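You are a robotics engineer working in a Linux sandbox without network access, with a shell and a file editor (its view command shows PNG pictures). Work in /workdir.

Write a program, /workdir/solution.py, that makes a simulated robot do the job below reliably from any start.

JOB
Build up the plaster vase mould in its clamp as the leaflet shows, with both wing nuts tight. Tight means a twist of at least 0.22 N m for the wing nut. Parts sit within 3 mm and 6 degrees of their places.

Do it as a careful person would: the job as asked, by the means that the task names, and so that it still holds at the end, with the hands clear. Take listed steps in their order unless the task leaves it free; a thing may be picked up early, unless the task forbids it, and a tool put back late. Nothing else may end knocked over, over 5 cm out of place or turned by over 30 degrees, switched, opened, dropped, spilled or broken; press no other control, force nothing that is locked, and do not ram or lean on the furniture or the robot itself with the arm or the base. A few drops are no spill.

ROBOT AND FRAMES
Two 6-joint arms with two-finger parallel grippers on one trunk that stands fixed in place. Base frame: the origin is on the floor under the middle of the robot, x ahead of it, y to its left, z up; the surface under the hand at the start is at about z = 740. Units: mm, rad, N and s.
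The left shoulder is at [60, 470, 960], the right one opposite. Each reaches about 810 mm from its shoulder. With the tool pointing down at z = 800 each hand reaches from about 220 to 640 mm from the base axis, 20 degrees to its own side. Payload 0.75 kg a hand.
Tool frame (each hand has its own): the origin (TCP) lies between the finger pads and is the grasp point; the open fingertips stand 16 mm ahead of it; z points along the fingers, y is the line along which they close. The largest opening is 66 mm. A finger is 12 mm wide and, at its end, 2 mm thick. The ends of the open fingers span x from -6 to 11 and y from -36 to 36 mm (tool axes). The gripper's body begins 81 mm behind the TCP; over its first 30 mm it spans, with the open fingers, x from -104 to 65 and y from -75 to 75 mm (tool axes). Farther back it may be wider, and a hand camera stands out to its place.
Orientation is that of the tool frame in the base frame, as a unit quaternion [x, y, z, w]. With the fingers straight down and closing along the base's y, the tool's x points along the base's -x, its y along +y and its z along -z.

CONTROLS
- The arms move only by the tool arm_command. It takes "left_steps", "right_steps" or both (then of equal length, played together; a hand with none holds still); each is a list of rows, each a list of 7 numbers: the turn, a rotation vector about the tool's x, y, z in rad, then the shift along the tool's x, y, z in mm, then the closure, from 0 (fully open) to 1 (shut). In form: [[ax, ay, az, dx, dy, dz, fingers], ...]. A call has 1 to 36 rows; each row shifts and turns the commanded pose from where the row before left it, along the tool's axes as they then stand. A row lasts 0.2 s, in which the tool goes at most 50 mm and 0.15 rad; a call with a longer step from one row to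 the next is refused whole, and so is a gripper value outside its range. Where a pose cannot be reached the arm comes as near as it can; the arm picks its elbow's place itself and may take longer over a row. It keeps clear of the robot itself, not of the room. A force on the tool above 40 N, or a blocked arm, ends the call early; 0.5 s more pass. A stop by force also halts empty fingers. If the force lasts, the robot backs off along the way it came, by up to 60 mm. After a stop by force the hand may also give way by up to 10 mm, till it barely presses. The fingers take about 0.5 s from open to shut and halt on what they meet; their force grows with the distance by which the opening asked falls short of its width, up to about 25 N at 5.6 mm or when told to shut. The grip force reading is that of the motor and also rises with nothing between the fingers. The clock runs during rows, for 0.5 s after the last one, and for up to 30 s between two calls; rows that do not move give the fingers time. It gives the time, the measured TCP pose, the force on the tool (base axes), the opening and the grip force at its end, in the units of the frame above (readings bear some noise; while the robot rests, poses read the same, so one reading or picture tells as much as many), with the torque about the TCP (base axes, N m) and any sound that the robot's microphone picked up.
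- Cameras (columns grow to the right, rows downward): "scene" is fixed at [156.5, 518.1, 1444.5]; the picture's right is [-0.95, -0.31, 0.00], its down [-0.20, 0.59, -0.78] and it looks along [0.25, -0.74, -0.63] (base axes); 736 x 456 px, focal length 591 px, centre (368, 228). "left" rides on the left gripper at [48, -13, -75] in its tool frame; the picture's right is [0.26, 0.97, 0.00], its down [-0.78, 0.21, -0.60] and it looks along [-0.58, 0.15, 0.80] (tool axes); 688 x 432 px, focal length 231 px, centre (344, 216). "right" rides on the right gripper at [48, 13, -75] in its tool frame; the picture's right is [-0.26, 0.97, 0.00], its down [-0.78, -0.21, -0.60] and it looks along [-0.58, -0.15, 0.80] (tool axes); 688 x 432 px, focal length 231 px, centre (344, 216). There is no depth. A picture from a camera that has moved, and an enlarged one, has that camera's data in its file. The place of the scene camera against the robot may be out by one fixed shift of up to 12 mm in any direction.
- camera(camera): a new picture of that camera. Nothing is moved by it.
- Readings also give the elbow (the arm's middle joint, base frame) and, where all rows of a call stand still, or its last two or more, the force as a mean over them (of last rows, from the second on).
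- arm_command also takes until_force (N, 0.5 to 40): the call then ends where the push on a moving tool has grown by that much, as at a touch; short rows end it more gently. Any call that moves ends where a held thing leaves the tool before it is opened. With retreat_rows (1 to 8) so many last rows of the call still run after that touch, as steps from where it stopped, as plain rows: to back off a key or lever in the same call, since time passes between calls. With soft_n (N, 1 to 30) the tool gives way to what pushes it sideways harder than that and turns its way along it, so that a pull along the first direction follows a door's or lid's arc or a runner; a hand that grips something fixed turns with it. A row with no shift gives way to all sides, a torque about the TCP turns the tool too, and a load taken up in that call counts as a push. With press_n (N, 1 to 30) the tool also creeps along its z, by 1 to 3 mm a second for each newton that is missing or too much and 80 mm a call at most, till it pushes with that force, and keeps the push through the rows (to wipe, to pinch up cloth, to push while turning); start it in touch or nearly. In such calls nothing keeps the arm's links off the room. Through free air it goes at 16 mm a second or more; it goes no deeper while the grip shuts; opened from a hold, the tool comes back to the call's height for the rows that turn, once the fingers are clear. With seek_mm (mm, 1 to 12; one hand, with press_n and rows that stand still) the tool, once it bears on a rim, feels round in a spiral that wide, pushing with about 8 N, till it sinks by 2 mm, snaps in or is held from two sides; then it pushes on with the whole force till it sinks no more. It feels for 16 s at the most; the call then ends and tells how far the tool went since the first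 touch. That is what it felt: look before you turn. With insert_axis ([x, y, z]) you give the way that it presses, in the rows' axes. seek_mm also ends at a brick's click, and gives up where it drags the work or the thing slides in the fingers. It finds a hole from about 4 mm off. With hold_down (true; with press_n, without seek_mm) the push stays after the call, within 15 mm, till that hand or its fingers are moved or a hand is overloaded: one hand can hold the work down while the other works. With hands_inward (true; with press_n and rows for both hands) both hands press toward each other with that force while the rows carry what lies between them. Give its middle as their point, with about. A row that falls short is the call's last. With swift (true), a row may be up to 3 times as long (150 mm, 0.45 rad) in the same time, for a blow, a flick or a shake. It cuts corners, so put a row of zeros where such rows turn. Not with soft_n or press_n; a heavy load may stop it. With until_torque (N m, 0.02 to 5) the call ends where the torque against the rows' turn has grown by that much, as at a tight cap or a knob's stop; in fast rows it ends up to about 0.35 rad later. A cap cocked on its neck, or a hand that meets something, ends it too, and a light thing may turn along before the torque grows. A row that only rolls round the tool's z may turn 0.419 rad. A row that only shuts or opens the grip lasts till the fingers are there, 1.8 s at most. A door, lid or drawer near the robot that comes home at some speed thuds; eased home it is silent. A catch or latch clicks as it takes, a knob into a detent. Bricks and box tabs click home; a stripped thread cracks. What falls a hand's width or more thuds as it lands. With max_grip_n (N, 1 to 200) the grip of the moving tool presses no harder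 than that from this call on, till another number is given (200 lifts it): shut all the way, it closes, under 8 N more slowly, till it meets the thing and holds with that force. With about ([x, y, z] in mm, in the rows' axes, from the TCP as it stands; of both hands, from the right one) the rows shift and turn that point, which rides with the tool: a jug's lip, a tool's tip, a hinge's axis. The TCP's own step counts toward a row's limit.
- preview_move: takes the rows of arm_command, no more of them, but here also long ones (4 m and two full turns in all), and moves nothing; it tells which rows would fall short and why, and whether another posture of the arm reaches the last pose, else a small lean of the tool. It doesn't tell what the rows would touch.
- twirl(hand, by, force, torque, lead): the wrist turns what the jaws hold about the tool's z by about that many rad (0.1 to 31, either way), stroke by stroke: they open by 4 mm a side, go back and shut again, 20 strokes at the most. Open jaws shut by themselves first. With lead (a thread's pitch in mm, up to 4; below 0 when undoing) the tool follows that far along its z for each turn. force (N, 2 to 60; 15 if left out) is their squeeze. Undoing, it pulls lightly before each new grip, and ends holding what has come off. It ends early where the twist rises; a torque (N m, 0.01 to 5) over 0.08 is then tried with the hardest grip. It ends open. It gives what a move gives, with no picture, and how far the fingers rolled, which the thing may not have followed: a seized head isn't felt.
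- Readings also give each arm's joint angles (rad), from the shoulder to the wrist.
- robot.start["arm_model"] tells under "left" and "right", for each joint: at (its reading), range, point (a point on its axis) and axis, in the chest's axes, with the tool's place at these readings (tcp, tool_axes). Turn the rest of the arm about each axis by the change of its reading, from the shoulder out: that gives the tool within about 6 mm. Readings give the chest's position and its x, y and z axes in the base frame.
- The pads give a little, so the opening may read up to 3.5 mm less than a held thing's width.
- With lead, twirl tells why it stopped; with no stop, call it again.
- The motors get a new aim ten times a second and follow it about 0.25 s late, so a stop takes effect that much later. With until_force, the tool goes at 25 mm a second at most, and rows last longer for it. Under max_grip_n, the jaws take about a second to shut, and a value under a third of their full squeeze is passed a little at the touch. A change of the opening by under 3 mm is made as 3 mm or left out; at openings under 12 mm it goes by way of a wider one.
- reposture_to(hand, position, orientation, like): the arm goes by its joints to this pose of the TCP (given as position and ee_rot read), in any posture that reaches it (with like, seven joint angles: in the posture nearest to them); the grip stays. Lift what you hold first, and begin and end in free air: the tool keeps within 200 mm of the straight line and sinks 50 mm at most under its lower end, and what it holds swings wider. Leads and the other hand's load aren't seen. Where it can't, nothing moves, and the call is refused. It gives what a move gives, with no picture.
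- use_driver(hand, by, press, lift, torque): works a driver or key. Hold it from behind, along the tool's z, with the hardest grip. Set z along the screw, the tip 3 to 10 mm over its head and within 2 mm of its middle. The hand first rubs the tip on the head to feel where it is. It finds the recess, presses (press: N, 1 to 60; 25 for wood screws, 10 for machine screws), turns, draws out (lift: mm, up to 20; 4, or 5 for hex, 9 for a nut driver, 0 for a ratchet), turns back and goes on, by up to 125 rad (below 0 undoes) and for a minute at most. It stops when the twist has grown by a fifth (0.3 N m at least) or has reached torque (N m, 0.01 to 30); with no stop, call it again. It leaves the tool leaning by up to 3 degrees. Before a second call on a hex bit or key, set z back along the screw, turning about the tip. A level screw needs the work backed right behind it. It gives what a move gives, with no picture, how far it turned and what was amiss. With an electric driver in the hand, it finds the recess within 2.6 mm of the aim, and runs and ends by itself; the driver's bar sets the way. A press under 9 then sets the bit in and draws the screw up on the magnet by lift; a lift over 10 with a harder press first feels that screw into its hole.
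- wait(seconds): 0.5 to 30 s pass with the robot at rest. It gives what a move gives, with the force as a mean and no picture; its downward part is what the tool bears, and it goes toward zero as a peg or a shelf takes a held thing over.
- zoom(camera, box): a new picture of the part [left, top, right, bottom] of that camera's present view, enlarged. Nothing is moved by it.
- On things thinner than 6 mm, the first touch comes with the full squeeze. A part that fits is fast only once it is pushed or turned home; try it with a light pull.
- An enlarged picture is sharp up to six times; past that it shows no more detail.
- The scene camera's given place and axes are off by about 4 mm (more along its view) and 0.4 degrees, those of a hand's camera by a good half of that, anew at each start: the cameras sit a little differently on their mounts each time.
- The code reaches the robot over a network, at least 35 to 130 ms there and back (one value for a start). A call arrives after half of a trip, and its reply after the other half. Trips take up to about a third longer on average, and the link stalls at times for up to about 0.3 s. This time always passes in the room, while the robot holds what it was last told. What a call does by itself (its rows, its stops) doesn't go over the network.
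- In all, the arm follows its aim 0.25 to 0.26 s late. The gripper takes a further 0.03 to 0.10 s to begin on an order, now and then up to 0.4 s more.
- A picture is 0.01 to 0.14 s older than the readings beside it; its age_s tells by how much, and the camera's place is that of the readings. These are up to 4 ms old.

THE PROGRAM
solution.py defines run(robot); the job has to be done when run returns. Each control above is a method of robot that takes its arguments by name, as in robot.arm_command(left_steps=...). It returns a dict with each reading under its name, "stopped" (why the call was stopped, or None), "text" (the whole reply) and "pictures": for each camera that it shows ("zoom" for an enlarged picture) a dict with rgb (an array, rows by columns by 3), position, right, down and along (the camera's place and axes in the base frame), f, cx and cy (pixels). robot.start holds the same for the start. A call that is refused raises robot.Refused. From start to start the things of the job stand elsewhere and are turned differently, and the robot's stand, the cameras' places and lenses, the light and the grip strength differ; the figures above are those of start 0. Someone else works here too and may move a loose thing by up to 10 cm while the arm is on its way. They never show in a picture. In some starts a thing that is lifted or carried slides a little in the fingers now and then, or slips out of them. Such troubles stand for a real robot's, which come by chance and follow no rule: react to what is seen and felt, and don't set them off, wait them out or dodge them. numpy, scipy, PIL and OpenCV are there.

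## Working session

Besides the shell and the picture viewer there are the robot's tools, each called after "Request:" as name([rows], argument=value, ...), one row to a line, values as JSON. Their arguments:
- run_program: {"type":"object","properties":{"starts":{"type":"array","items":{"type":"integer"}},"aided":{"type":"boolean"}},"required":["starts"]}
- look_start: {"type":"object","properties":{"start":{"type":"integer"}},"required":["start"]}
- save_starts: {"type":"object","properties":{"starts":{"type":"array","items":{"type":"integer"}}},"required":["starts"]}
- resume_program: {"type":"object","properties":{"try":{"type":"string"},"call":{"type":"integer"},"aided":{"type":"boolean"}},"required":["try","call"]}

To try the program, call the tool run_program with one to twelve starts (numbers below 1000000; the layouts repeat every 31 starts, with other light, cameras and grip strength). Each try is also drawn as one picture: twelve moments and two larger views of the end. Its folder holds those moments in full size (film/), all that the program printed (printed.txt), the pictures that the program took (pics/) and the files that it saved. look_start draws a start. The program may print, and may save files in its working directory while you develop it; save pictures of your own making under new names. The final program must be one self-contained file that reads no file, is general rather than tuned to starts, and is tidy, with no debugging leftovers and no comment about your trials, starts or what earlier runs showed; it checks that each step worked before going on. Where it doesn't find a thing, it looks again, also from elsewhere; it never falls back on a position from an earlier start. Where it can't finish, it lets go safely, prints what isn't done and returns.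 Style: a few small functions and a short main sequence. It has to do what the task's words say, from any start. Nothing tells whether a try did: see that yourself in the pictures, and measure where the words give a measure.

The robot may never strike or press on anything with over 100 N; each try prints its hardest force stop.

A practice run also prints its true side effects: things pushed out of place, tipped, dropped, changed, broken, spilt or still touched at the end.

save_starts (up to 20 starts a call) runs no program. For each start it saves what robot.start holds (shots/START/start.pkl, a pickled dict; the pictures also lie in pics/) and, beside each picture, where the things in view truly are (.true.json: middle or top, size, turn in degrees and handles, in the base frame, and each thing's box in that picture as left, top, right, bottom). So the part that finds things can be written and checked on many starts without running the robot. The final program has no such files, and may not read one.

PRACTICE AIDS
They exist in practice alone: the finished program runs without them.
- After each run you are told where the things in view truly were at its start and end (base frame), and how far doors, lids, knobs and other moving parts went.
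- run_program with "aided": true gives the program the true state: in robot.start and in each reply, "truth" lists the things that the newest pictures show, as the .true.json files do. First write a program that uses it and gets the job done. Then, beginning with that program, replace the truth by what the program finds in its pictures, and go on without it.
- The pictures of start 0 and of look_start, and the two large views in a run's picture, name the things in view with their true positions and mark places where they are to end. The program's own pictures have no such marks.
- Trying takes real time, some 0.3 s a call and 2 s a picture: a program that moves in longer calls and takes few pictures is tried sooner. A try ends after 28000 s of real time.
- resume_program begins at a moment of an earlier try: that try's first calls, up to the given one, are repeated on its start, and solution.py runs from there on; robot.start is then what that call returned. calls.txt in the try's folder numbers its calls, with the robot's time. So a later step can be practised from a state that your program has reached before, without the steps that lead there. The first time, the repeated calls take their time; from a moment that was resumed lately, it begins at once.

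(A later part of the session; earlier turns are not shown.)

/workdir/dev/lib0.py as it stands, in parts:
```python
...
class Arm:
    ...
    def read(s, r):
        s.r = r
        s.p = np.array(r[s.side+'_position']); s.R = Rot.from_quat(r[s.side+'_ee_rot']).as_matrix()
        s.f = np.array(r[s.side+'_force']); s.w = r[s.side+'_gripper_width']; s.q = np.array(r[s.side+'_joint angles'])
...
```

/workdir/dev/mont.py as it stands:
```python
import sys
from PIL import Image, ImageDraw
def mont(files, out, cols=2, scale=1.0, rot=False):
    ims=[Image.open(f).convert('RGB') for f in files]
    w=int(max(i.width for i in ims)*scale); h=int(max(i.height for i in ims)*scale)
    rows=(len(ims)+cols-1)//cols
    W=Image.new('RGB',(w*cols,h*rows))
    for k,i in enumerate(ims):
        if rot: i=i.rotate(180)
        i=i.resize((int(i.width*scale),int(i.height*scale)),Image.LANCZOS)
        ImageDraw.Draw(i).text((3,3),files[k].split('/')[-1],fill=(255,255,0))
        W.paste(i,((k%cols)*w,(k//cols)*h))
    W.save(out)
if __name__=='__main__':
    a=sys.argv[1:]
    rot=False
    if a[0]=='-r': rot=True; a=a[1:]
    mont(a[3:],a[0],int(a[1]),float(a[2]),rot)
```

Request:
run_program(starts=[0,2,8,13], aided=true)

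```text
start 0: the program ran to its end; ended at 97 s after 67 calls; force stops 0; side effects: none; picture: runs/007_start0/film.png
truly, at the start (base frame, mm): plaster foot piece middle [536.0, -338.0, 754.0], turned -92.0 degrees; plaster mould half middle [522.0, 110.0, 780.0], turned -50.0 degrees; plaster mould half middle [486.0, 21.0, 780.0], turned 177.0 degrees; mould band middle [322.0, -350.0, 748.0], turned 98.0 degrees; plaster pouring collar middle [341.0, 78.0, 754.0], turned 76.0 degrees; clamp bar middle [258.0, -137.0, 747.0], turned -95.0 degrees; wing nut middle [332.0, 0.0, 748.0], turned 118.0 degrees; wing nut middle [550.0, -73.0, 748.0], turned -128.0 degrees; firing rod middle [355.0, 211.0, 763.0], turned 0.0 degrees; drilled post middle [495.0, 250.0, 838.0], turned -90.0 degrees; firing rod middle [355.0, 251.0, 763.0], turned 0.0 degrees; mould leaflet middle [695.0, -187.0, 873.0], turned -91.0 degrees; firing rod middle [355.0, 291.0, 763.0], turned 0.0 degrees; rod rest middle [400.0, 250.0, 753.0], turned -90.0 degrees
truly, at the end (base frame, mm): plaster foot piece middle [536.0, -338.0, 754.0], turned -92.0 degrees; plaster mould half middle [522.0, 110.0, 780.0], turned -50.0 degrees; plaster mould half middle [486.0, 21.0, 780.0], turned 177.0 degrees; mould band middle [322.0, -350.0, 748.0], turned 98.0 degrees; plaster pouring collar middle [341.0, 78.0, 754.0], turned 76.0 degrees; clamp bar middle [258.0, -137.0, 747.0], turned -95.0 degrees; wing nut middle [332.0, 0.0, 748.0], turned 118.0 degrees; wing nut middle [550.0, -73.0, 748.0], turned -128.0 degrees
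real 189.68033623695374

start 2: the program ran to its end; ended at 94 s after 67 calls; force stops 2, the hardest at 46 N; side effects: none; picture: runs/007_start2/film.png
truly, at the start (base frame, mm): plaster foot piece middle [558.0, -212.0, 754.0], turned -85.0 degrees; plaster mould half middle [517.0, 87.0, 780.0], turned -19.0 degrees; plaster mould half middle [408.0, 211.0, 780.0], turned -46.0 degrees; mould band middle [328.0, -201.0, 748.0], turned -118.0 degrees; plaster pouring collar middle [513.0, 216.0, 754.0], turned 38.0 degrees; clamp bar middle [305.0, 9.0, 747.0], turned -116.0 degrees; wing nut middle [553.0, -20.0, 748.0], turned -162.0 degrees; wing nut middle [405.0, 119.0, 748.0], turned 50.0 degrees; firing rod middle [355.0, 311.0, 763.0], turned 0.0 degrees; firing rod middle [355.0, 351.0, 763.0], turned 0.0 degrees; drilled post middle [495.0, 350.0, 838.0], turned -90.0 degrees; firing rod middle [355.0, 391.0, 763.0], turned 0.0 degrees; rod rest middle [400.0, 350.0, 753.0], turned -90.0 degrees; mould leaflet middle [728.0, -84.0, 873.0], turned -86.0 degrees
truly, at the end (base frame, mm): plaster foot piece middle [558.0, -212.0, 754.0], turned -85.0 degrees; plaster mould half middle [517.0, 87.0, 780.0], turned -19.0 degrees; plaster mould half middle [408.0, 211.0, 780.0], turned -46.0 degrees; mould band middle [328.0, -201.0, 748.0], turned -118.0 degrees; plaster pouring collar middle [513.0, 216.0, 754.0], turned 38.0 degrees; clamp bar middle [305.0, 9.0, 747.0], turned -116.0 degrees; wing nut middle [553.0, -20.0, 748.0], turned -162.0 degrees; wing nut middle [405.0, 119.0, 748.0], turned 50.0 degrees; slab roller bed middle [700.0, -851.0, 849.0], slid to 190.9 (shut 0.0, open 480.0); bead board middle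 [400.0, 680.0, 746.0], turned -90.0 degrees
truly, parts that move: slab roller bed slides from 0 (shut) to 480 (open) mm: 44.5 at the start, 44.5 to 191 on the way, 190.9 at the end
real 188.3307921886444

start 8: the program ran to its end; ended at 80 s after 67 calls; force stops 0; side effects: none; picture: runs/007_start8/film.png
truly, at the start (base frame, mm): plaster foot piece middle [517.0, -268.0, 754.0], turned -8.0 degrees; plaster mould half middle [591.0, 111.0, 780.0], turned 144.0 degrees; plaster mould half middle [383.0, 50.0, 780.0], turned 86.0 degrees; mould band middle [335.0, -303.0, 748.0], turned 89.0 degrees; plaster pouring collar middle [381.0, -125.0, 754.0], turned 122.0 degrees; clamp bar middle [304.0, -109.0, 747.0], turned -90.0 degrees; wing nut middle [594.0, -169.0, 748.0], turned -162.0 degrees; wing nut middle [429.0, -303.0, 748.0], turned -93.0 degrees; firing rod middle [405.0, 261.0, 763.0], turned 0.0 degrees; firing rod middle [405.0, 301.0, 763.0], turned 0.0 degrees; drilled post middle [545.0, 300.0, 838.0], turned -90.0 degrees; rod rest middle [450.0, 300.0, 753.0], turned -90.0 degrees; firing rod middle [405.0, 341.0, 763.0], turned 0.0 degrees
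truly, at the end (base frame, mm): plaster foot piece middle [517.0, -268.0, 754.0], turned -8.0 degrees; plaster mould half middle [591.0, 111.0, 780.0], turned 144.0 degrees; plaster mould half middle [383.0, 50.0, 780.0], turned 86.0 degrees; mould band middle [335.0, -303.0, 748.0], turned 89.0 degrees; plaster pouring collar middle [381.0, -125.0, 754.0], turned 122.0 degrees; clamp bar middle [304.0, -109.0, 747.0], turned -90.0 degrees; wing nut middle [594.0, -169.0, 748.0], turned -162.0 degrees; wing nut middle [429.0, -303.0, 748.0], turned -93.0 degrees
real 175.3667984008789

start 13: the program ran to its end; ended at 96 s after 67 calls; force stops 1, the hardest at 47 N; side effects: none; picture: runs/007_start13/film.png
truly, at the start (base frame, mm): plaster foot piece middle [508.0, -225.0, 754.0], turned 72.0 degrees; plaster mould half middle [580.0, 16.0, 780.0], turned -96.0 degrees; plaster mould half middle [414.0, 200.0, 780.0], turned -82.0 degrees; mould band middle [345.0, -203.0, 748.0], turned -97.0 degrees; plaster pouring collar middle [295.0, 161.0, 754.0], turned 57.0 degrees; clamp bar middle [296.0, -16.0, 747.0], turned -104.0 degrees; wing nut middle [587.0, -118.0, 748.0], turned 173.0 degrees; wing nut middle [362.0, -296.0, 748.0], turned 153.0 degrees; firing rod middle [355.0, 310.0, 763.0], turned 0.0 degrees; drilled post middle [495.0, 350.0, 838.0], turned -90.0 degrees; firing rod middle [355.0, 350.0, 763.0], turned 0.0 degrees; rod rest middle [400.0, 350.0, 753.0], turned -90.0 degrees; firing rod middle [355.0, 390.0, 763.0], turned 0.0 degrees
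truly, at the end (base frame, mm): plaster foot piece middle [508.0, -225.0, 754.0], turned 72.0 degrees; plaster mould half middle [580.0, 16.0, 780.0], turned -96.0 degrees; plaster mould half middle [414.0, 200.0, 780.0], turned -82.0 degrees; mould band middle [345.0, -203.0, 748.0], turned -97.0 degrees; plaster pouring collar middle [295.0, 161.0, 754.0], turned 57.0 degrees; clamp bar middle [296.0, -16.0, 747.0], turned -104.0 degrees; wing nut middle [587.0, -118.0, 748.0], turned 173.0 degrees; wing nut middle [362.0, -296.0, 748.0], turned 153.0 degrees; slab roller bed middle [700.0, -700.0, 849.0], slid to 39.3 (shut 0.0, open 480.0)
truly, parts that move: slab roller bed slides from 0 (shut) to 480 (open) mm: 35.8 at the start, 35.8 to 39.3 on the way, 39.3 at the end
real 189.9287109375
```

```bash
cd /workdir; python3 dev/mont.py /tmp/a.png 3 0.7 $(ls runs/007_start0/pics/0*right.png | sed -n 2,7p) runs/007_start0/pics/003*.png runs/007_start2/pics/003*.png runs/007_start2/pics/002*.png
```

```text
(no output)
```

View /tmp/a.png

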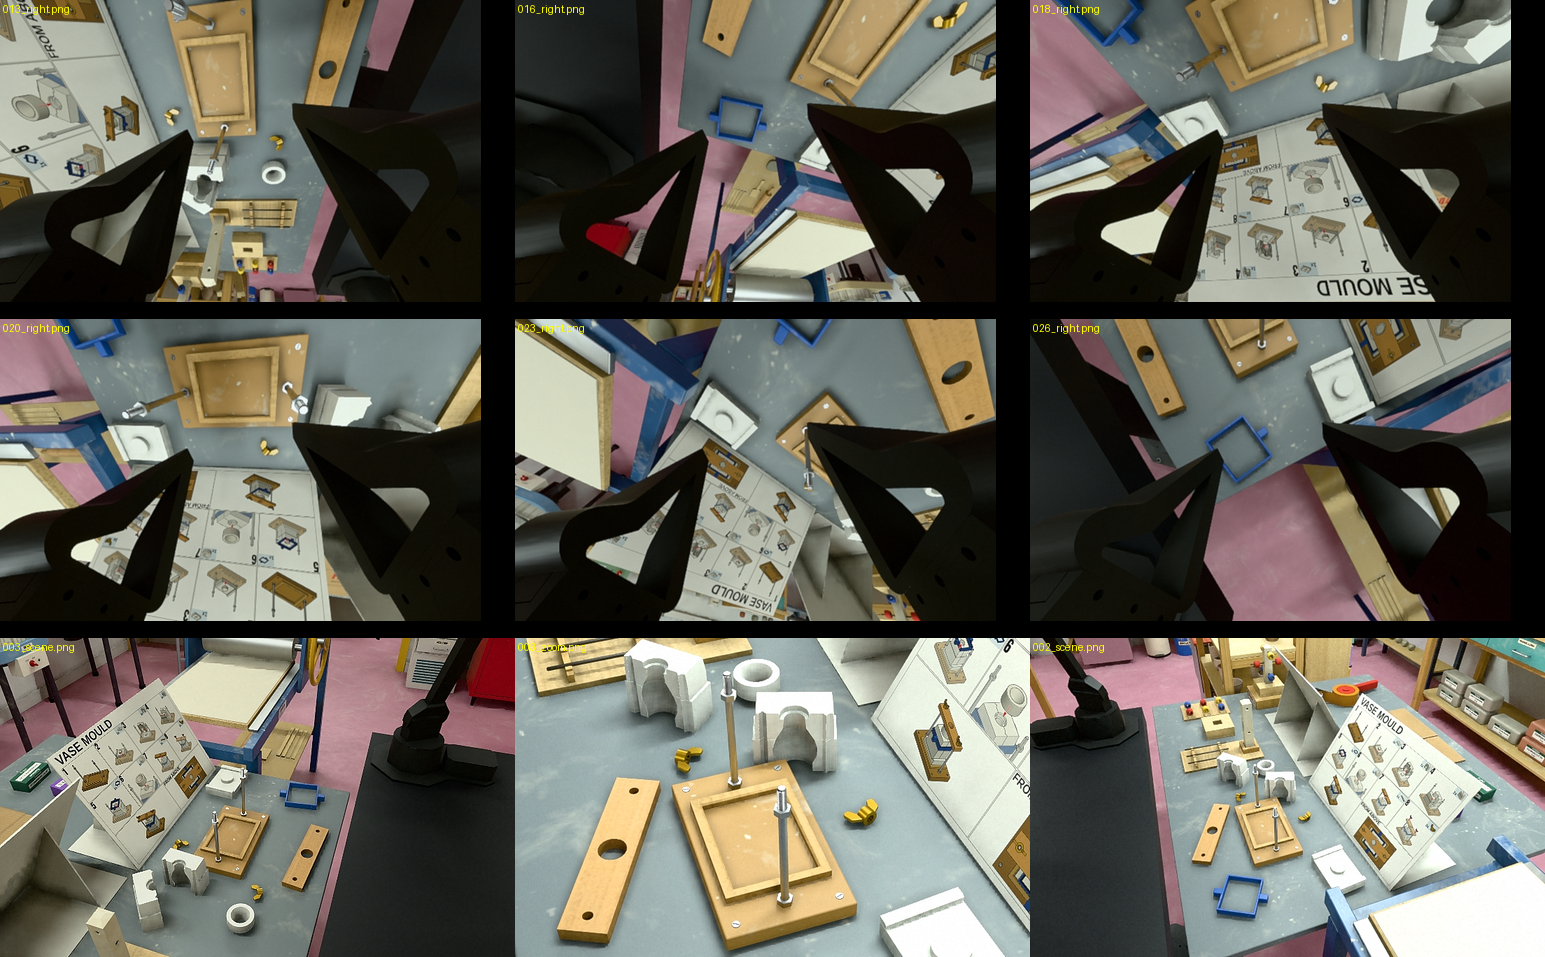

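```bash
cd /workdir/dev; cat > vis0.py <<'EOF'
import numpy as np, cv2, pickle, json
from scipy.spatial.transform import Rotation as Rot
from scipy.spatial import ConvexHull
from scipy.optimize import least_squares

def pose(p=(0,0,0), R=np.eye(3)):
    T=np.eye(4); T[:3,:3]=R; T[:3,3]=p; return T
def flat(x,y,z,yaw): return pose((x,y,z), Rot.from_euler('z',yaw).as_matrix())
def tw(v): return pose(v[:3], Rot.from_rotvec(v[3:6]).as_matrix())
def app(T,X): return X @ T[:3,:3].T + T[:3,3]
inv=np.linalg.inv

def rect(x0,x1,y0,y1,z): return np.array([[x0,y0,z],[x1,y0,z],[x1,y1,z],[x0,y1,z]],float)
def box(a,b,z): return rect(-a,a,-b,b,z)
def ring(r,z,x=0,y=0,n=32,a0=0,a1=2*np.pi,end=False):
    a=np.linspace(a0,a1,n,endpoint=end); return np.c_[x+r*np.cos(a),y+r*np.sin(a),np.full(n,z)]

class Shape:
    def __init__(s): s.seg=[]; s.nrm=[]; s.sol=[]
    def line(s,P,closed=True):
        P=np.array(P,float); Q=np.roll(P,-1,0)
        for a,b in list(zip(P,Q))[:None if closed else -1]:
            s.seg.append((a,b)); s.nrm.append(np.zeros((2,3)))
    def solid(s,*rings):
        s.sol.append(np.vstack(rings))
    def loft(s,lo,hi,edges='lhs',solid=True):
        if solid: s.solid(lo,hi)
        if 'l' in edges: s.line(lo)
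        if 'h' in edges: s.line(hi)
        n=np.cross(np.roll(lo,-1,0)-lo,hi-lo)
        for i in range(len(lo)):
            if 's' in edges or 'r' in edges:
                s.seg.append((lo[i],hi[i])); s.nrm.append(np.array([n[i-1],n[i]]) if 'r' in edges else np.zeros((2,3)))
    def done(s,step=2.0,counts=None,hull=True):
        S=np.array(s.seg); L=np.linalg.norm(S[:,1]-S[:,0],axis=1)
        s.counts=np.maximum(1,np.round(L/step)).astype(int) if counts is None else counts
        idx=np.repeat(np.arange(len(S)),s.counts); t=np.concatenate([(np.arange(c)+.5)/c for c in s.counts])
        s.X=S[idx,0]+t[:,None]*(S[idx,1]-S[idx,0]); s.D=((S[:,1]-S[:,0])/np.maximum(L,1e-9)[:,None])[idx]; s.N=np.array(s.nrm)[idx]; s.idx=idx
        if hull: s.planes=[np.unique(ConvexHull(P).equations.round(5),axis=0) for P in s.sol]
        return s
    def hidden(s,X,eye):
        out=np.zeros(len(X),bool)
        for E in s.planes:
            a=X@E[:,:3].T+E[:,3]+0.15; b=E[:,:3]@eye+E[:,3]+0.15
            with np.errstate(divide='ignore',invalid='ignore'): t=a/(a-b)
            enter=np.where(a>0,np.where(b>0,2,t),0).max(1); leave=np.where((a<=0)&(b>0),t,1).min(1)
            out|=enter<leave
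        return out
    def visible(s,eye):
        f=np.einsum('nij,nj->ni',s.N,eye-s.X)
        return (f[:,0]*f[:,1]<=0)&~s.hidden(s.X,eye)

class View:
    def __init__(s,pic):
        R=np.array([pic['right'],pic['down'],pic['along']]).T
        s.T=pose(pic['position'],Rot.from_matrix(R).as_matrix()); s.f=pic['f']; s.c=np.array([pic['cx'],pic['cy']])-.5
        s.rgb=np.asarray(pic['rgb']); s.img=np.sqrt(cv2.GaussianBlur(s.rgb.astype(np.float32),(0,0),0.7)+4)*16
        s.free=np.ones(s.rgb.shape[:2],bool)
    def px(s,Xc): return s.f*Xc[:,:2]/Xc[:,2:]+s.c

def edges(view,shape,M,reach,others=(),thr=2.0):
    """M: object in camera. returns idx, normal, matched pixel, weight"""
    eye=inv(M)[:3,3]; ok=shape.visible(eye); Xc=app(M,shape.X); ok&=Xc[:,2]>20
    for sh,M2 in others:
        ok&=~sh.hidden(app(inv(M2),Xc),inv(M2)[:3,3])
    uv=view.px(Xc); H,W=view.free.shape
    ok&=(uv[:,0]>3)&(uv[:,0]<W-4)&(uv[:,1]>3)&(uv[:,1]<H-4)
    i=np.where(ok)[0]; i=i[view.free[uv[i,1].astype(int),uv[i,0].astype(int)]]
    if len(i)==0: return i,np.zeros((0,2)),np.zeros((0,2)),np.zeros(0)
    uv=uv[i]; t=view.px(app(M,shape.X[i]+.1*shape.D[i]))-uv; t/=np.linalg.norm(t,axis=1)[:,None]+1e-9; n=t[:,::-1]*[1,-1]
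    k=np.arange(-reach-1.5,reach+1.6,.5); prof=0
    for o in (-1.5,0,1.5):
        P=(uv[:,None]+k[None,:,None]*n[:,None]+o*t[:,None]).astype(np.float32)
        prof=prof+cv2.remap(view.img,P[...,0],P[...,1],cv2.INTER_LINEAR,borderMode=cv2.BORDER_REPLICATE)/3
    g=np.linalg.norm(prof[:,2:]-prof[:,:-2],axis=2)/3**.5; k=k[1:-1]
    pk=(g[:,1:-1]>=g[:,2:])&(g[:,1:-1]>g[:,:-2])&(g[:,1:-1]>thr)
    sc=pk*np.sqrt(np.minimum(g[:,1:-1],25))*np.exp(-.5*(k[1:-1]/(.6*reach))**2)
    j=sc.argmax(1)+1; r=np.arange(len(j)); a,b,c=g[r,j-1],g[r,j],g[r,j+1]
    off=k[j]+.5*np.clip(.5*(a-c)/np.minimum(a-2*b+c,-1e-6),-1,1)
    return i,n,uv+off[:,None]*n,(sc.max(1)>0)*np.sqrt(np.minimum(b,12)/12)

def draw(view,items,scale=1,img=None):
    im=cv2.resize(view.rgb,None,fx=scale,fy=scale,interpolation=cv2.INTER_CUBIC) if img is None else img
    for sh,M in items:
        ok=sh.visible(inv(M)[:3,3]); Xc=app(M,sh.X); ok&=Xc[:,2]>10
        for s2,M2 in items:
            if s2 is not sh or M2 is not M: ok&=~s2.hidden(app(inv(M2),Xc),inv(M2)[:3,3])
        for u in (view.px(Xc[ok])+.5)*scale-.5:
            if abs(u).max()<5000: cv2.circle(im,(int(u[0]*8),int(u[1]*8)),6,(255,0,0),-1,cv2.LINE_AA,3)
    return im
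EOF
cat > geo0.py <<'EOF'
from vis0 import *
P0=dict(
 f_h=20,f_ri=47,f_rh=28,f_rc=2.0,f_rcz=3.0,f_br=18,f_bc=1.5,
 h_sh=42,h_ux=41.5,h_uy=37.5,h_kz=60,h_tx=38,h_ty=34,h_nr=17,h_kx=33,h_kw=4,h_gw=4.5,h_gd=4.5,h_br=19,
 b_y=41.5,b_x=45.5,b_w=3.5,b_lw=7,
 c_z=5,c_ri=19,c_rs=15,c_rb=11,c_r=27,
 r_hx=80,r_hr=5,r_cr=15,
 k_x=100,k_y=65,k_h=18,k_ox=66,k_oy=50,k_fh=26,k_ix=59,k_iy=43,k_rx=80,k_rr=4,k_top=165,k_n0=135,k_n1=143,k_nr=7.5,k_sx=88,k_sy=53,k_sr=4.5,k_n2=24.5,
 n_r=8.5,n_h=12,n_hr=4,n_t=2,n_x1=7,n_z1=2,n_x2=17,n_z2=10,n_x3=19.5,n_z3=18,n_x4=17,n_z4=21,n_x5=11,n_z5=19,n_x6=6,n_z6=12,
)
def foot(p):
    s=Shape(); s.loft(box(56,40,0),box(56,40,p['f_h']),'ls')
    for g in (1,-1):
        prof=[(56,p['f_h']),(56,p['f_rh']),(p['f_ri']+p['f_rc'],p['f_rh']),(p['f_ri'],p['f_rh']-p['f_rcz']),(p['f_ri'],p['f_h'])]
        a,b=[np.array([[g*x,y,z] for x,z in prof]) for y in (-40,40)]
        s.solid(a,b); s.line(a,False); s.line(b,False)
        for i in range(1,5): s.line([a[i],b[i]],False)
        s.line([[-p['f_ri'],g*40,p['f_h']],[p['f_ri'],g*40,p['f_h']]],False)
    s.loft(ring(p['f_br'],p['f_h']),ring(p['f_br'],29-p['f_bc']),'lhr')
    return s
def half(p):
    s=Shape(); ux,uy,tx,ty,sh,kz=[p[k] for k in ('h_ux','h_uy','h_tx','h_ty','h_sh','h_kz')]
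    lv=[rect(-44,44,0,40,0),rect(-44,44,0,40,sh),rect(-ux,ux,0,uy,sh),rect(-ux,ux,0,uy,kz),rect(-tx,tx,0,ty,80)]
    s.solid(lv[0],lv[1]); s.solid(*lv[2:])
    for r in (lv[0],lv[1]): s.line(r[[1,2,3,0]],False)
    for a,b in ((0,1),(2,3),(3,4)):
        for i in range(4): s.line([lv[a][i],lv[b][i]],False)
    kx,kw,gw=p['h_kx'],p['h_kw'],p['h_gw']
    top=np.vstack([lv[4][[1,2,3,0]],[[-kx-kw,0,80],[-kx,-4,80],[-kx+kw,0,80]],ring(p['h_nr'],80,n=17,a0=np.pi,a1=0,end=True),[[kx-gw,0,80],[kx,p['h_gd'],80],[kx+gw,0,80]]])
    s.line(top)
    s.line([[-44,0,0],[-kx-kw,0,0],[-kx,-4,0],[-kx+kw,0,0],[-p['h_br'],0,0]],False); s.line([[p['h_br'],0,0],[kx-gw,0,0]],False)
    s.line([[-kx,-4,0],[-kx,-4,80]],False)
    return s
def band(p):
    s=Shape(); x,y,w,l=p['b_x'],p['b_y'],p['b_w'],p['b_lw']
    s.loft(box(x,y,0),box(x,y,16),solid=False); s.loft(box(x-w,y-w,0),box(x-w,y-w,16),'lh',solid=False)
    for g in (1,-1):
        s.solid(rect(-x,x,g*y,g*(y-w),0),rect(-x,x,g*y,g*(y-w),16)); s.solid(rect(g*x,g*(x-w),-y,y,0),rect(g*x,g*(x-w),-y,y,16))
        s.loft(rect(-l,l,g*(y-1),g*61,0),rect(-l,l,g*(y-1),g*61,16))
    return s
def collar(p):
    s=Shape(); s.loft(ring(p['c_r'],p['c_z'],n=48),ring(p['c_r'],29,n=48),'lhr'); s.line(ring(p['c_ri'],29)); s.loft(ring(p['c_rs'],0),ring(p['c_rs'],p['c_z']),'lr')
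    return s
def bar(p):
    s=Shape(); s.loft(box(100,23,0),box(100,23,14)); s.line(ring(p['r_cr'],14))
    for g in (1,-1): s.line(ring(p['r_hr'],14,g*p['r_hx'],n=16))
    return s
def clamp(p):
    s=Shape(); h=p['k_h']; s.loft(box(p['k_x'],p['k_y'],0),box(p['k_x'],p['k_y'],h))
    s.loft(box(p['k_ox'],p['k_oy'],h),box(p['k_ox'],p['k_oy'],p['k_fh'])); s.line(box(p['k_ix'],p['k_iy'],p['k_fh']))
    for g in (1,-1):
        x=g*p['k_rx']
        s.loft(ring(p['k_rr'],p['k_n2'],x,n=16),ring(p['k_rr'],p['k_n0'],x,n=16),'r')
        s.loft(ring(p['k_rr']*.93,p['k_n1'],x,n=16),ring(p['k_rr']*.93,p['k_top'],x,n=16),'hr')
        s.loft(ring(p['k_nr'],p['k_n0'],x,n=6),ring(p['k_nr'],p['k_n1'],x,n=6),'lhr')
        s.loft(ring(p['k_nr'],h,x,n=6),ring(p['k_nr'],p['k_n2'],x,n=6),'lhr')
        for k in (1,-1): s.line(ring(p['k_sr'],h+1,g*p['k_sx'],k*p['k_sy'],n=12))
    return s
def nut(p):
    s=Shape(); s.loft(ring(p['n_r'],0),ring(p['n_r'],p['n_h']),'lhr')
    for z in (0,p['n_h']): s.line(ring(p['n_hr'],z,n=12))
    for g in (1,-1):
        a,b=[np.array([[g*p['n_x%d'%i],y,p['n_z%d'%i]] for i in range(1,7)]) for y in (-p['n_t'],p['n_t'])]
        s.loft(a,b,'lhr')
    return s
MAKE={'plaster foot piece':foot,'plaster mould half':half,'mould band':band,'plaster pouring collar':collar,'clamp bar':bar,'wing nut':nut,'clamp':clamp}
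def true_pose(t):
    x,y,z=t['centre']; T=flat(x,y,740,np.radians(t['yaw']))
    if t['name']=='plaster mould half': T=T@pose((0,-18,0))
    if t['name']=='wing nut': T=T@pose((0,10.5,8.5),Rot.from_euler('x',90,degrees=True).as_matrix())
    return T
EOF
cat > /tmp/g1.py <<'EOF'
import sys; sys.path.insert(0,'/workdir/dev')
from geo0 import *
from PIL import Image
ims=[]
def bp(v,u,z):
    d=v.T[:3,:3]@np.r_[(np.array(u)-v.c)/v.f,1]; return v.T[:3,3]+d*(z-v.T[2,3])/d[2]
for st in (0,2,8,13):
    L=pickle.load(open(f'/workdir/runs/007_start{st}/log.pkl','rb'))
    v=View(L['scene'][1])
    items=[(MAKE[t['name']](P0).done(),inv(v.T)@true_pose(t)) for t in L['truth'] if t['name'] in MAKE]
    ims.append(draw(v,items))
Image.fromarray(np.vstack([np.hstack(ims[:2]),np.hstack(ims[2:])])).save('/tmp/a.png')
EOF
python3 /tmp/g1.py
```

```text
(no output)
```

View /tmp/a.png

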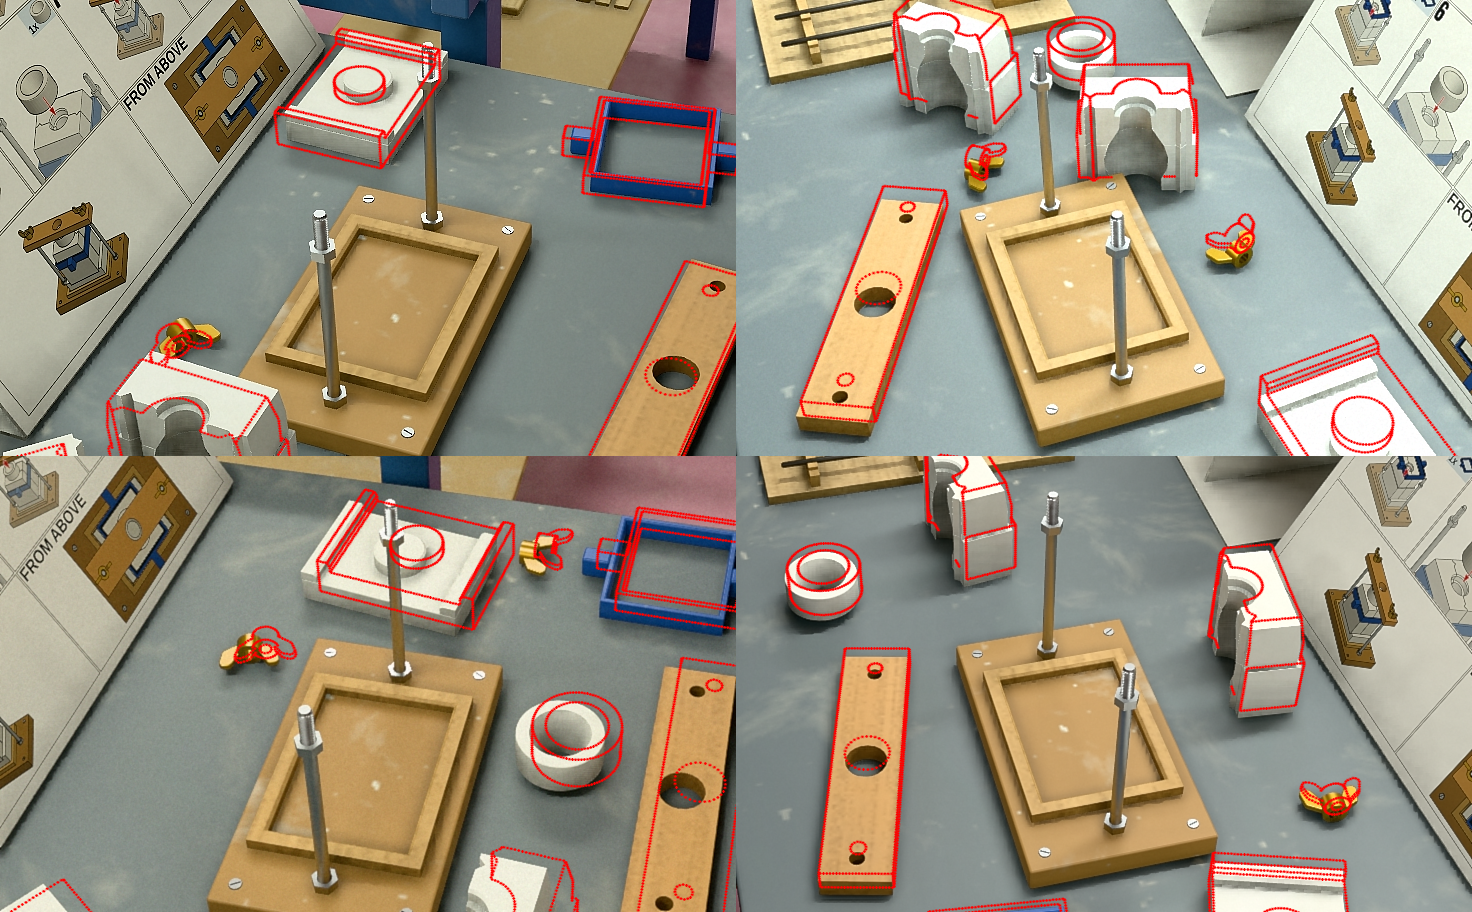

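```bash
cd /workdir/dev; cat > fitgeo.py <<'EOF'
from geo0 import *
from PIL import Image
import os
np.set_printoptions(precision=2,suppress=True,linewidth=200)
def bp(v,u,z,C=np.eye(4)):
    T=C@v.T; d=T[:3,:3]@np.r_[(np.array(u)-v.c)/v.f,1]; return T[:3,3]+d*(z-T[2,3])/d[2]
def jac(view,Tc,Xw,n):
    """d residual / d world point"""
    Xc=app(inv(Tc),Xw); z=Xc[:,2]
    g=np.c_[n*view.f/z[:,None],-(n*Xc[:,:2]).sum(1)*view.f/z**2]
    return g@Tc[:3,:3].T, Xc
def load():
    S=[]
    for st,extra in ((0,1),(2,0),(8,1),(13,0),(4,2)):
        if extra!=2:
            L=pickle.load(open(f'/workdir/runs/007_start{st}/log.pkl','rb')); pics=L['scene'][1:]; truth=L['truth']
        if extra:
            Z=pickle.load(open(f'/workdir/runs/005_start{st}/z.pkl','rb'))
            if extra==2: pics=[]; truth=[t for t,_ in Z]
            pics=pics+[p for _,p in Z]
        objs=[dict(name=t['name'],T=true_pose(t),T0=true_pose(t),sig=0.3) for t in truth if t['name'] in MAKE]
        S.append(dict(st=st,views=[View(p) for p in pics],objs=objs,C=np.eye(4)))
    return S
def coarse(s,sh):
    best=[]
    G=[]
    for v in s['views']:
        g=cv2.GaussianBlur(v.img,(0,0),2); gx=cv2.Sobel(g,cv2.CV_32F,1,0); gy=cv2.Sobel(g,cv2.CV_32F,0,1)
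        U=[];N=[]
        for o in s['objs']:
            M=inv(v.T)@o['T']; i,n,_,_=edges(v,sh[o['name']],M,3); U.append(v.px(app(M,sh[o['name']].X[i]))); N.append(n)
        G.append((gx,gy,np.vstack(U),np.vstack(N),v))
    for a in np.arange(-.025,.025,.001):
        for b in np.arange(-.025,.025,.001):
            t=0
            for gx,gy,U,N,v in G:
                u=(U[::3]+v.f*np.array([a,b])).astype(int); u=np.clip(u,0,[735,455]); n=N[::3]
                t+=np.minimum(np.linalg.norm(gx[u[:,1],u[:,0]]*n[:,:1]+gy[u[:,1],u[:,0]]*n[:,1:],axis=1),60).sum()
            best.append((t,a,b))
    _,a,b=max(best); T=s['views'][0].T
    s['C']=T@tw([0,0,0,b,-a,0])@inv(T)
def step(S,P,free,reach):
    sh={k:f(P).done(1.5) for k,f in MAKE.items()}
    dX={}
    for k,f in MAKE.items():
        dX[k]={}
        for j,name in enumerate(free):
            d=(f({**P,name:P[name]+.01}).done(counts=sh[k].counts,hull=False).X-sh[k].X)/.01
            if abs(d).max()>0: dX[k][j]=d
    n=len(free)
    for s in S:
        s['i']=n; n+=6
        for o in s['objs']: o['i']=n; n+=6
    H=np.eye(n)*1e-6; b=np.zeros(n); H[range(len(free)),range(len(free))]+=1; res=[]
    for s in S:
        for v in s['views']:
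            Tc=s['C']@v.T
            for o in s['objs']:
                k=o['name']; M=inv(Tc)@o['T']; mm=M[2,3]/v.f
                others=[(sh[q['name']],inv(Tc)@q['T']) for q in s['objs'] if q is not o]
                i,nn,u,w=edges(v,sh[k],M,max(2,int(reach/mm)),others)
                if len(i)<5: continue
                Xw=app(o['T'],sh[k].X[i]); g,Xc=jac(v,Tc,Xw,nn); r=((u-v.px(Xc))*nn).sum(1)
                w=w/(1+(r*mm/(reach*.3))**2)**2; res+=list((r*mm)[w>.1])
                J=np.zeros((len(i),n))
                J[:,s['i']:s['i']+6]=-np.c_[g,np.cross(Xw-[450,0,760],g)]
                J[:,o['i']:o['i']+6]=np.c_[g,np.cross(Xw-o['T'][:3,3],g)]
                for j,d in dX[k].items(): J[:,j]=(g*(d[i]@o['T'][:3,:3].T)).sum(1)
                H+=J.T@(J*w[:,None])*.3; b+=J.T@(w*r)*.3
        for o in s['objs']:
            e=np.r_[o['T0'][:3,3]-o['T'][:3,3],Rot.from_matrix(o['T0'][:3,:3]@o['T'][:3,:3].T).as_rotvec()]
            sg=o['sig']; W=1/np.array([sg,sg,.02,1e-4,1e-4,sg/57])**2
            if o['name']=='wing nut': W=1/np.array([1,1,.3,.03,.03,.02])**2
            ii=np.arange(6)+o['i']; H[ii,ii]+=W; b[ii]+=W*e
    d=np.linalg.solve(H,b)
    for j,name in enumerate(free): P[name]+=d[j]
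    O=pose((450,0,760))
    for s in S:
        s['C']=O@tw(d[s['i']:s['i']+6])@inv(O)@s['C']
        for o in s['objs']:
            e=d[o['i']:o['i']+6]; o['T']=pose(o['T'][:3,3]+e[:3],Rot.from_rotvec(e[3:]).as_matrix()@o['T'][:3,:3])
    print(reach,len(res),np.std(res))
    return sh
def show(S,sh,sel,out,cols=2):
    ims=[]
    for a,k in sel:
        s=S[a]; v=s['views'][k]; ims.append(draw(v,[(sh[o['name']],inv(s['C']@v.T)@o['T']) for o in s['objs']]))
    Image.fromarray(np.vstack([np.hstack(ims[i:i+cols]) for i in range(0,len(ims),cols)])).save(out)
def save(S,P): pickle.dump(([(s['C'],s['objs']) for s in S],P),open('/workdir/dev/geo.pkl','wb'))
def restore():
    S=load(); A,P=pickle.load(open('/workdir/dev/geo.pkl','rb'))
    for s,(C,o) in zip(S,A): s['C']=C; s['objs']=o
    return S,P
if __name__=='__main__':
    S=load(); P=dict(P0); sh={k:f(P).done() for k,f in MAKE.items()}
    for s in S: coarse(s,sh)
    for r in (4,4,3): step(S,P,[],r)
    free=[k for k in P if k[0] in 'fhbcr']
    for r in (3,3,2,2,1.5,1.5,1,1): sh=step(S,P,free,r)
    print({k:round(float(P[k]),2) for k in free})
    save(S,P)
    clicks={0:[(368,198),(508,229),(407,432)],1:[(980-736,216),(1111-736,185),(1200-736,368),(1051-736,409)],2:[(329,652-456),(479,675-456),(235,884-456)],3:[(977-736,654-456),(1108-736,632-456),(1193-736,823-456),(1044-736,852-456)]}
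    for a,c in clicks.items():
        print([bp(S[a]['views'][0],u,759,S[a]['C']) for u in c])
    show(S,sh,[(4,0),(4,2),(4,3),(4,7),(0,9),(0,13)],'/tmp/a.png')
EOF
time python3 fitgeo.py
```

```text
4 36583 0.855088268572064
4 38519 0.726631732592698
3 37164 0.5578233486061472
3 37648 0.5506785332315834
3 39997 0.48471087642388405
2 38510 0.31151199572286353
2 38970 0.30152033086708574
1.5 37302 0.23800731712398282
1.5 37331 0.2334643281591208
1 34369 0.17675799186880917
1 34337 0.1763177008675498
{'f_h': 17.57, 'f_ri': 47.19, 'f_rh': 26.12, 'f_rc': 5.65, 'f_rcz': 1.65, 'f_br': 17.99, 'f_bc': 1.77, 'h_sh': 44.48, 'h_ux': 41.07, 'h_uy': 37.16, 'h_kz': 62.14, 'h_tx': 39.17, 'h_ty': 35.18, 'h_nr': 14.91, 'h_kx': 32.98, 'h_kw': 2.58, 'h_gw': 3.33, 'h_gd': 2.7, 'h_br': 19.0, 'b_y': 41.5, 'b_x': 45.54, 'b_w': 3.09, 'b_lw': 5.73, 'c_z': 4.54, 'c_ri': 18.96, 'c_rs': 19.82, 'c_rb': 11.0, 'c_r': 26.95, 'r_hx': 82.01, 'r_hr': 4.97, 'r_cr': 13.92}
[array([ 490.53, -221.44,  759.  ]), array([ 392.28, -222.03,  759.  ]), array([392.1 , -37.97, 759.  ])]
[array([390.78,  61.37, 759.  ]), array([489.1 ,  61.19, 759.  ]), array([ 489.07, -123.34,  759.  ]), array([ 390.41, -123.07,  759.  ])]
[array([ 539.59, -171.76,  759.  ]), array([ 440.6, -171.5,  759. ]), array([538.71,  12.79, 759.  ])]
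[array([390.75,  60.69, 759.  ]), array([488.49,  60.4 , 759.  ]), array([ 489.16, -122.98,  759.  ]), array([ 390.47, -122.85,  759.  ])]
real	2m7.188s
user	3m16.145s
sys	0m6.138s
```

View /tmp/a.png

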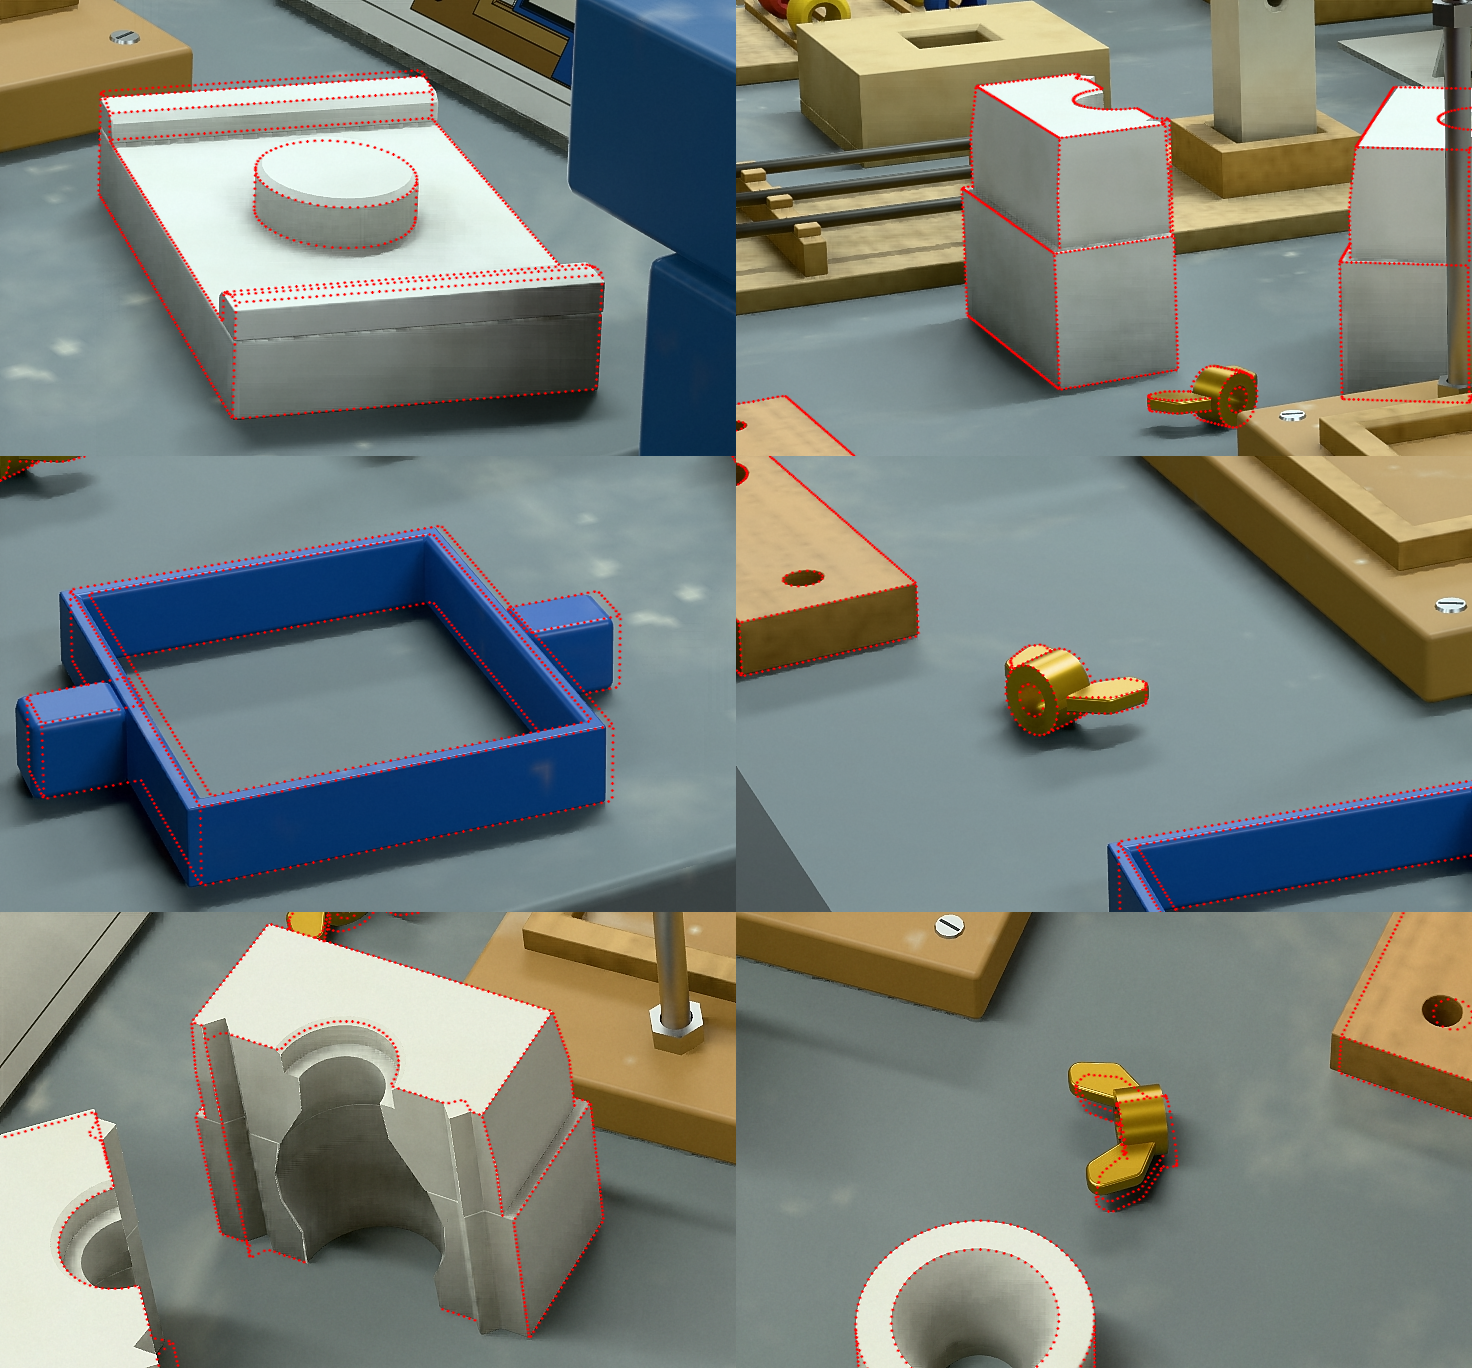

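```bash
cd /workdir/dev; cat > /tmp/g2.py <<'EOF'
import sys; sys.path.insert(0,'/workdir/dev')
from fitgeo import *
S,P=restore()
def rectify(v,C,T,xr,yr,z,res,plane='xy'):
    xs=np.arange(xr[0],xr[1],1/res); ys=np.arange(yr[1],yr[0],-1/res)
    X,Y=np.meshgrid(xs,ys); Z=np.full(X.size,z)
    Q=np.c_[X.ravel(),Y.ravel(),Z] if plane=='xy' else np.c_[X.ravel(),Z,Y.ravel()]
    u=v.px(app(inv(C@v.T)@T,Q)).astype(np.float32).reshape(*X.shape,2)
    im=cv2.remap(v.rgb,u[...,0],u[...,1],cv2.INTER_CUBIC)
    for x in np.arange(-100,100,5):
        c=int(round((x-xr[0])*res))
        if 0<=c<im.shape[1]: cv2.line(im,(c,0),(c,8 if x%10==0 else 4),(255,0,0)); 
        for y in np.arange(-100,200,5):
            r=int(round((yr[1]-y)*res))
            if 0<=c<im.shape[1] and 0<=r<im.shape[0]: cv2.circle(im,(c,r),1 if (x or y) else 3,(255,0,0) if x%10==0 and y%10==0 else (0,0,255),-1)
    return im
if __name__=='__main__':
    ims=[]
    for s in S[:4]:
        for o in s['objs']:
            if o['name']!='plaster mould half': continue
            best=min(s['views'],key=lambda v: np.abs(v.px(app(inv(s['C']@v.T)@o['T'],np.array([[0,18,70.]])))-[368,228]).max()-v.f/30)
            ims.append(rectify(best,s['C'],o['T'],(-50,50),(-10,45),80,7))
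    Image.fromarray(np.vstack([np.hstack(ims[i:i+2]) for i in range(0,8,2)])).save('/tmp/a.png')
EOF
python3 /tmp/g2.py
```

```text
(no output)
```

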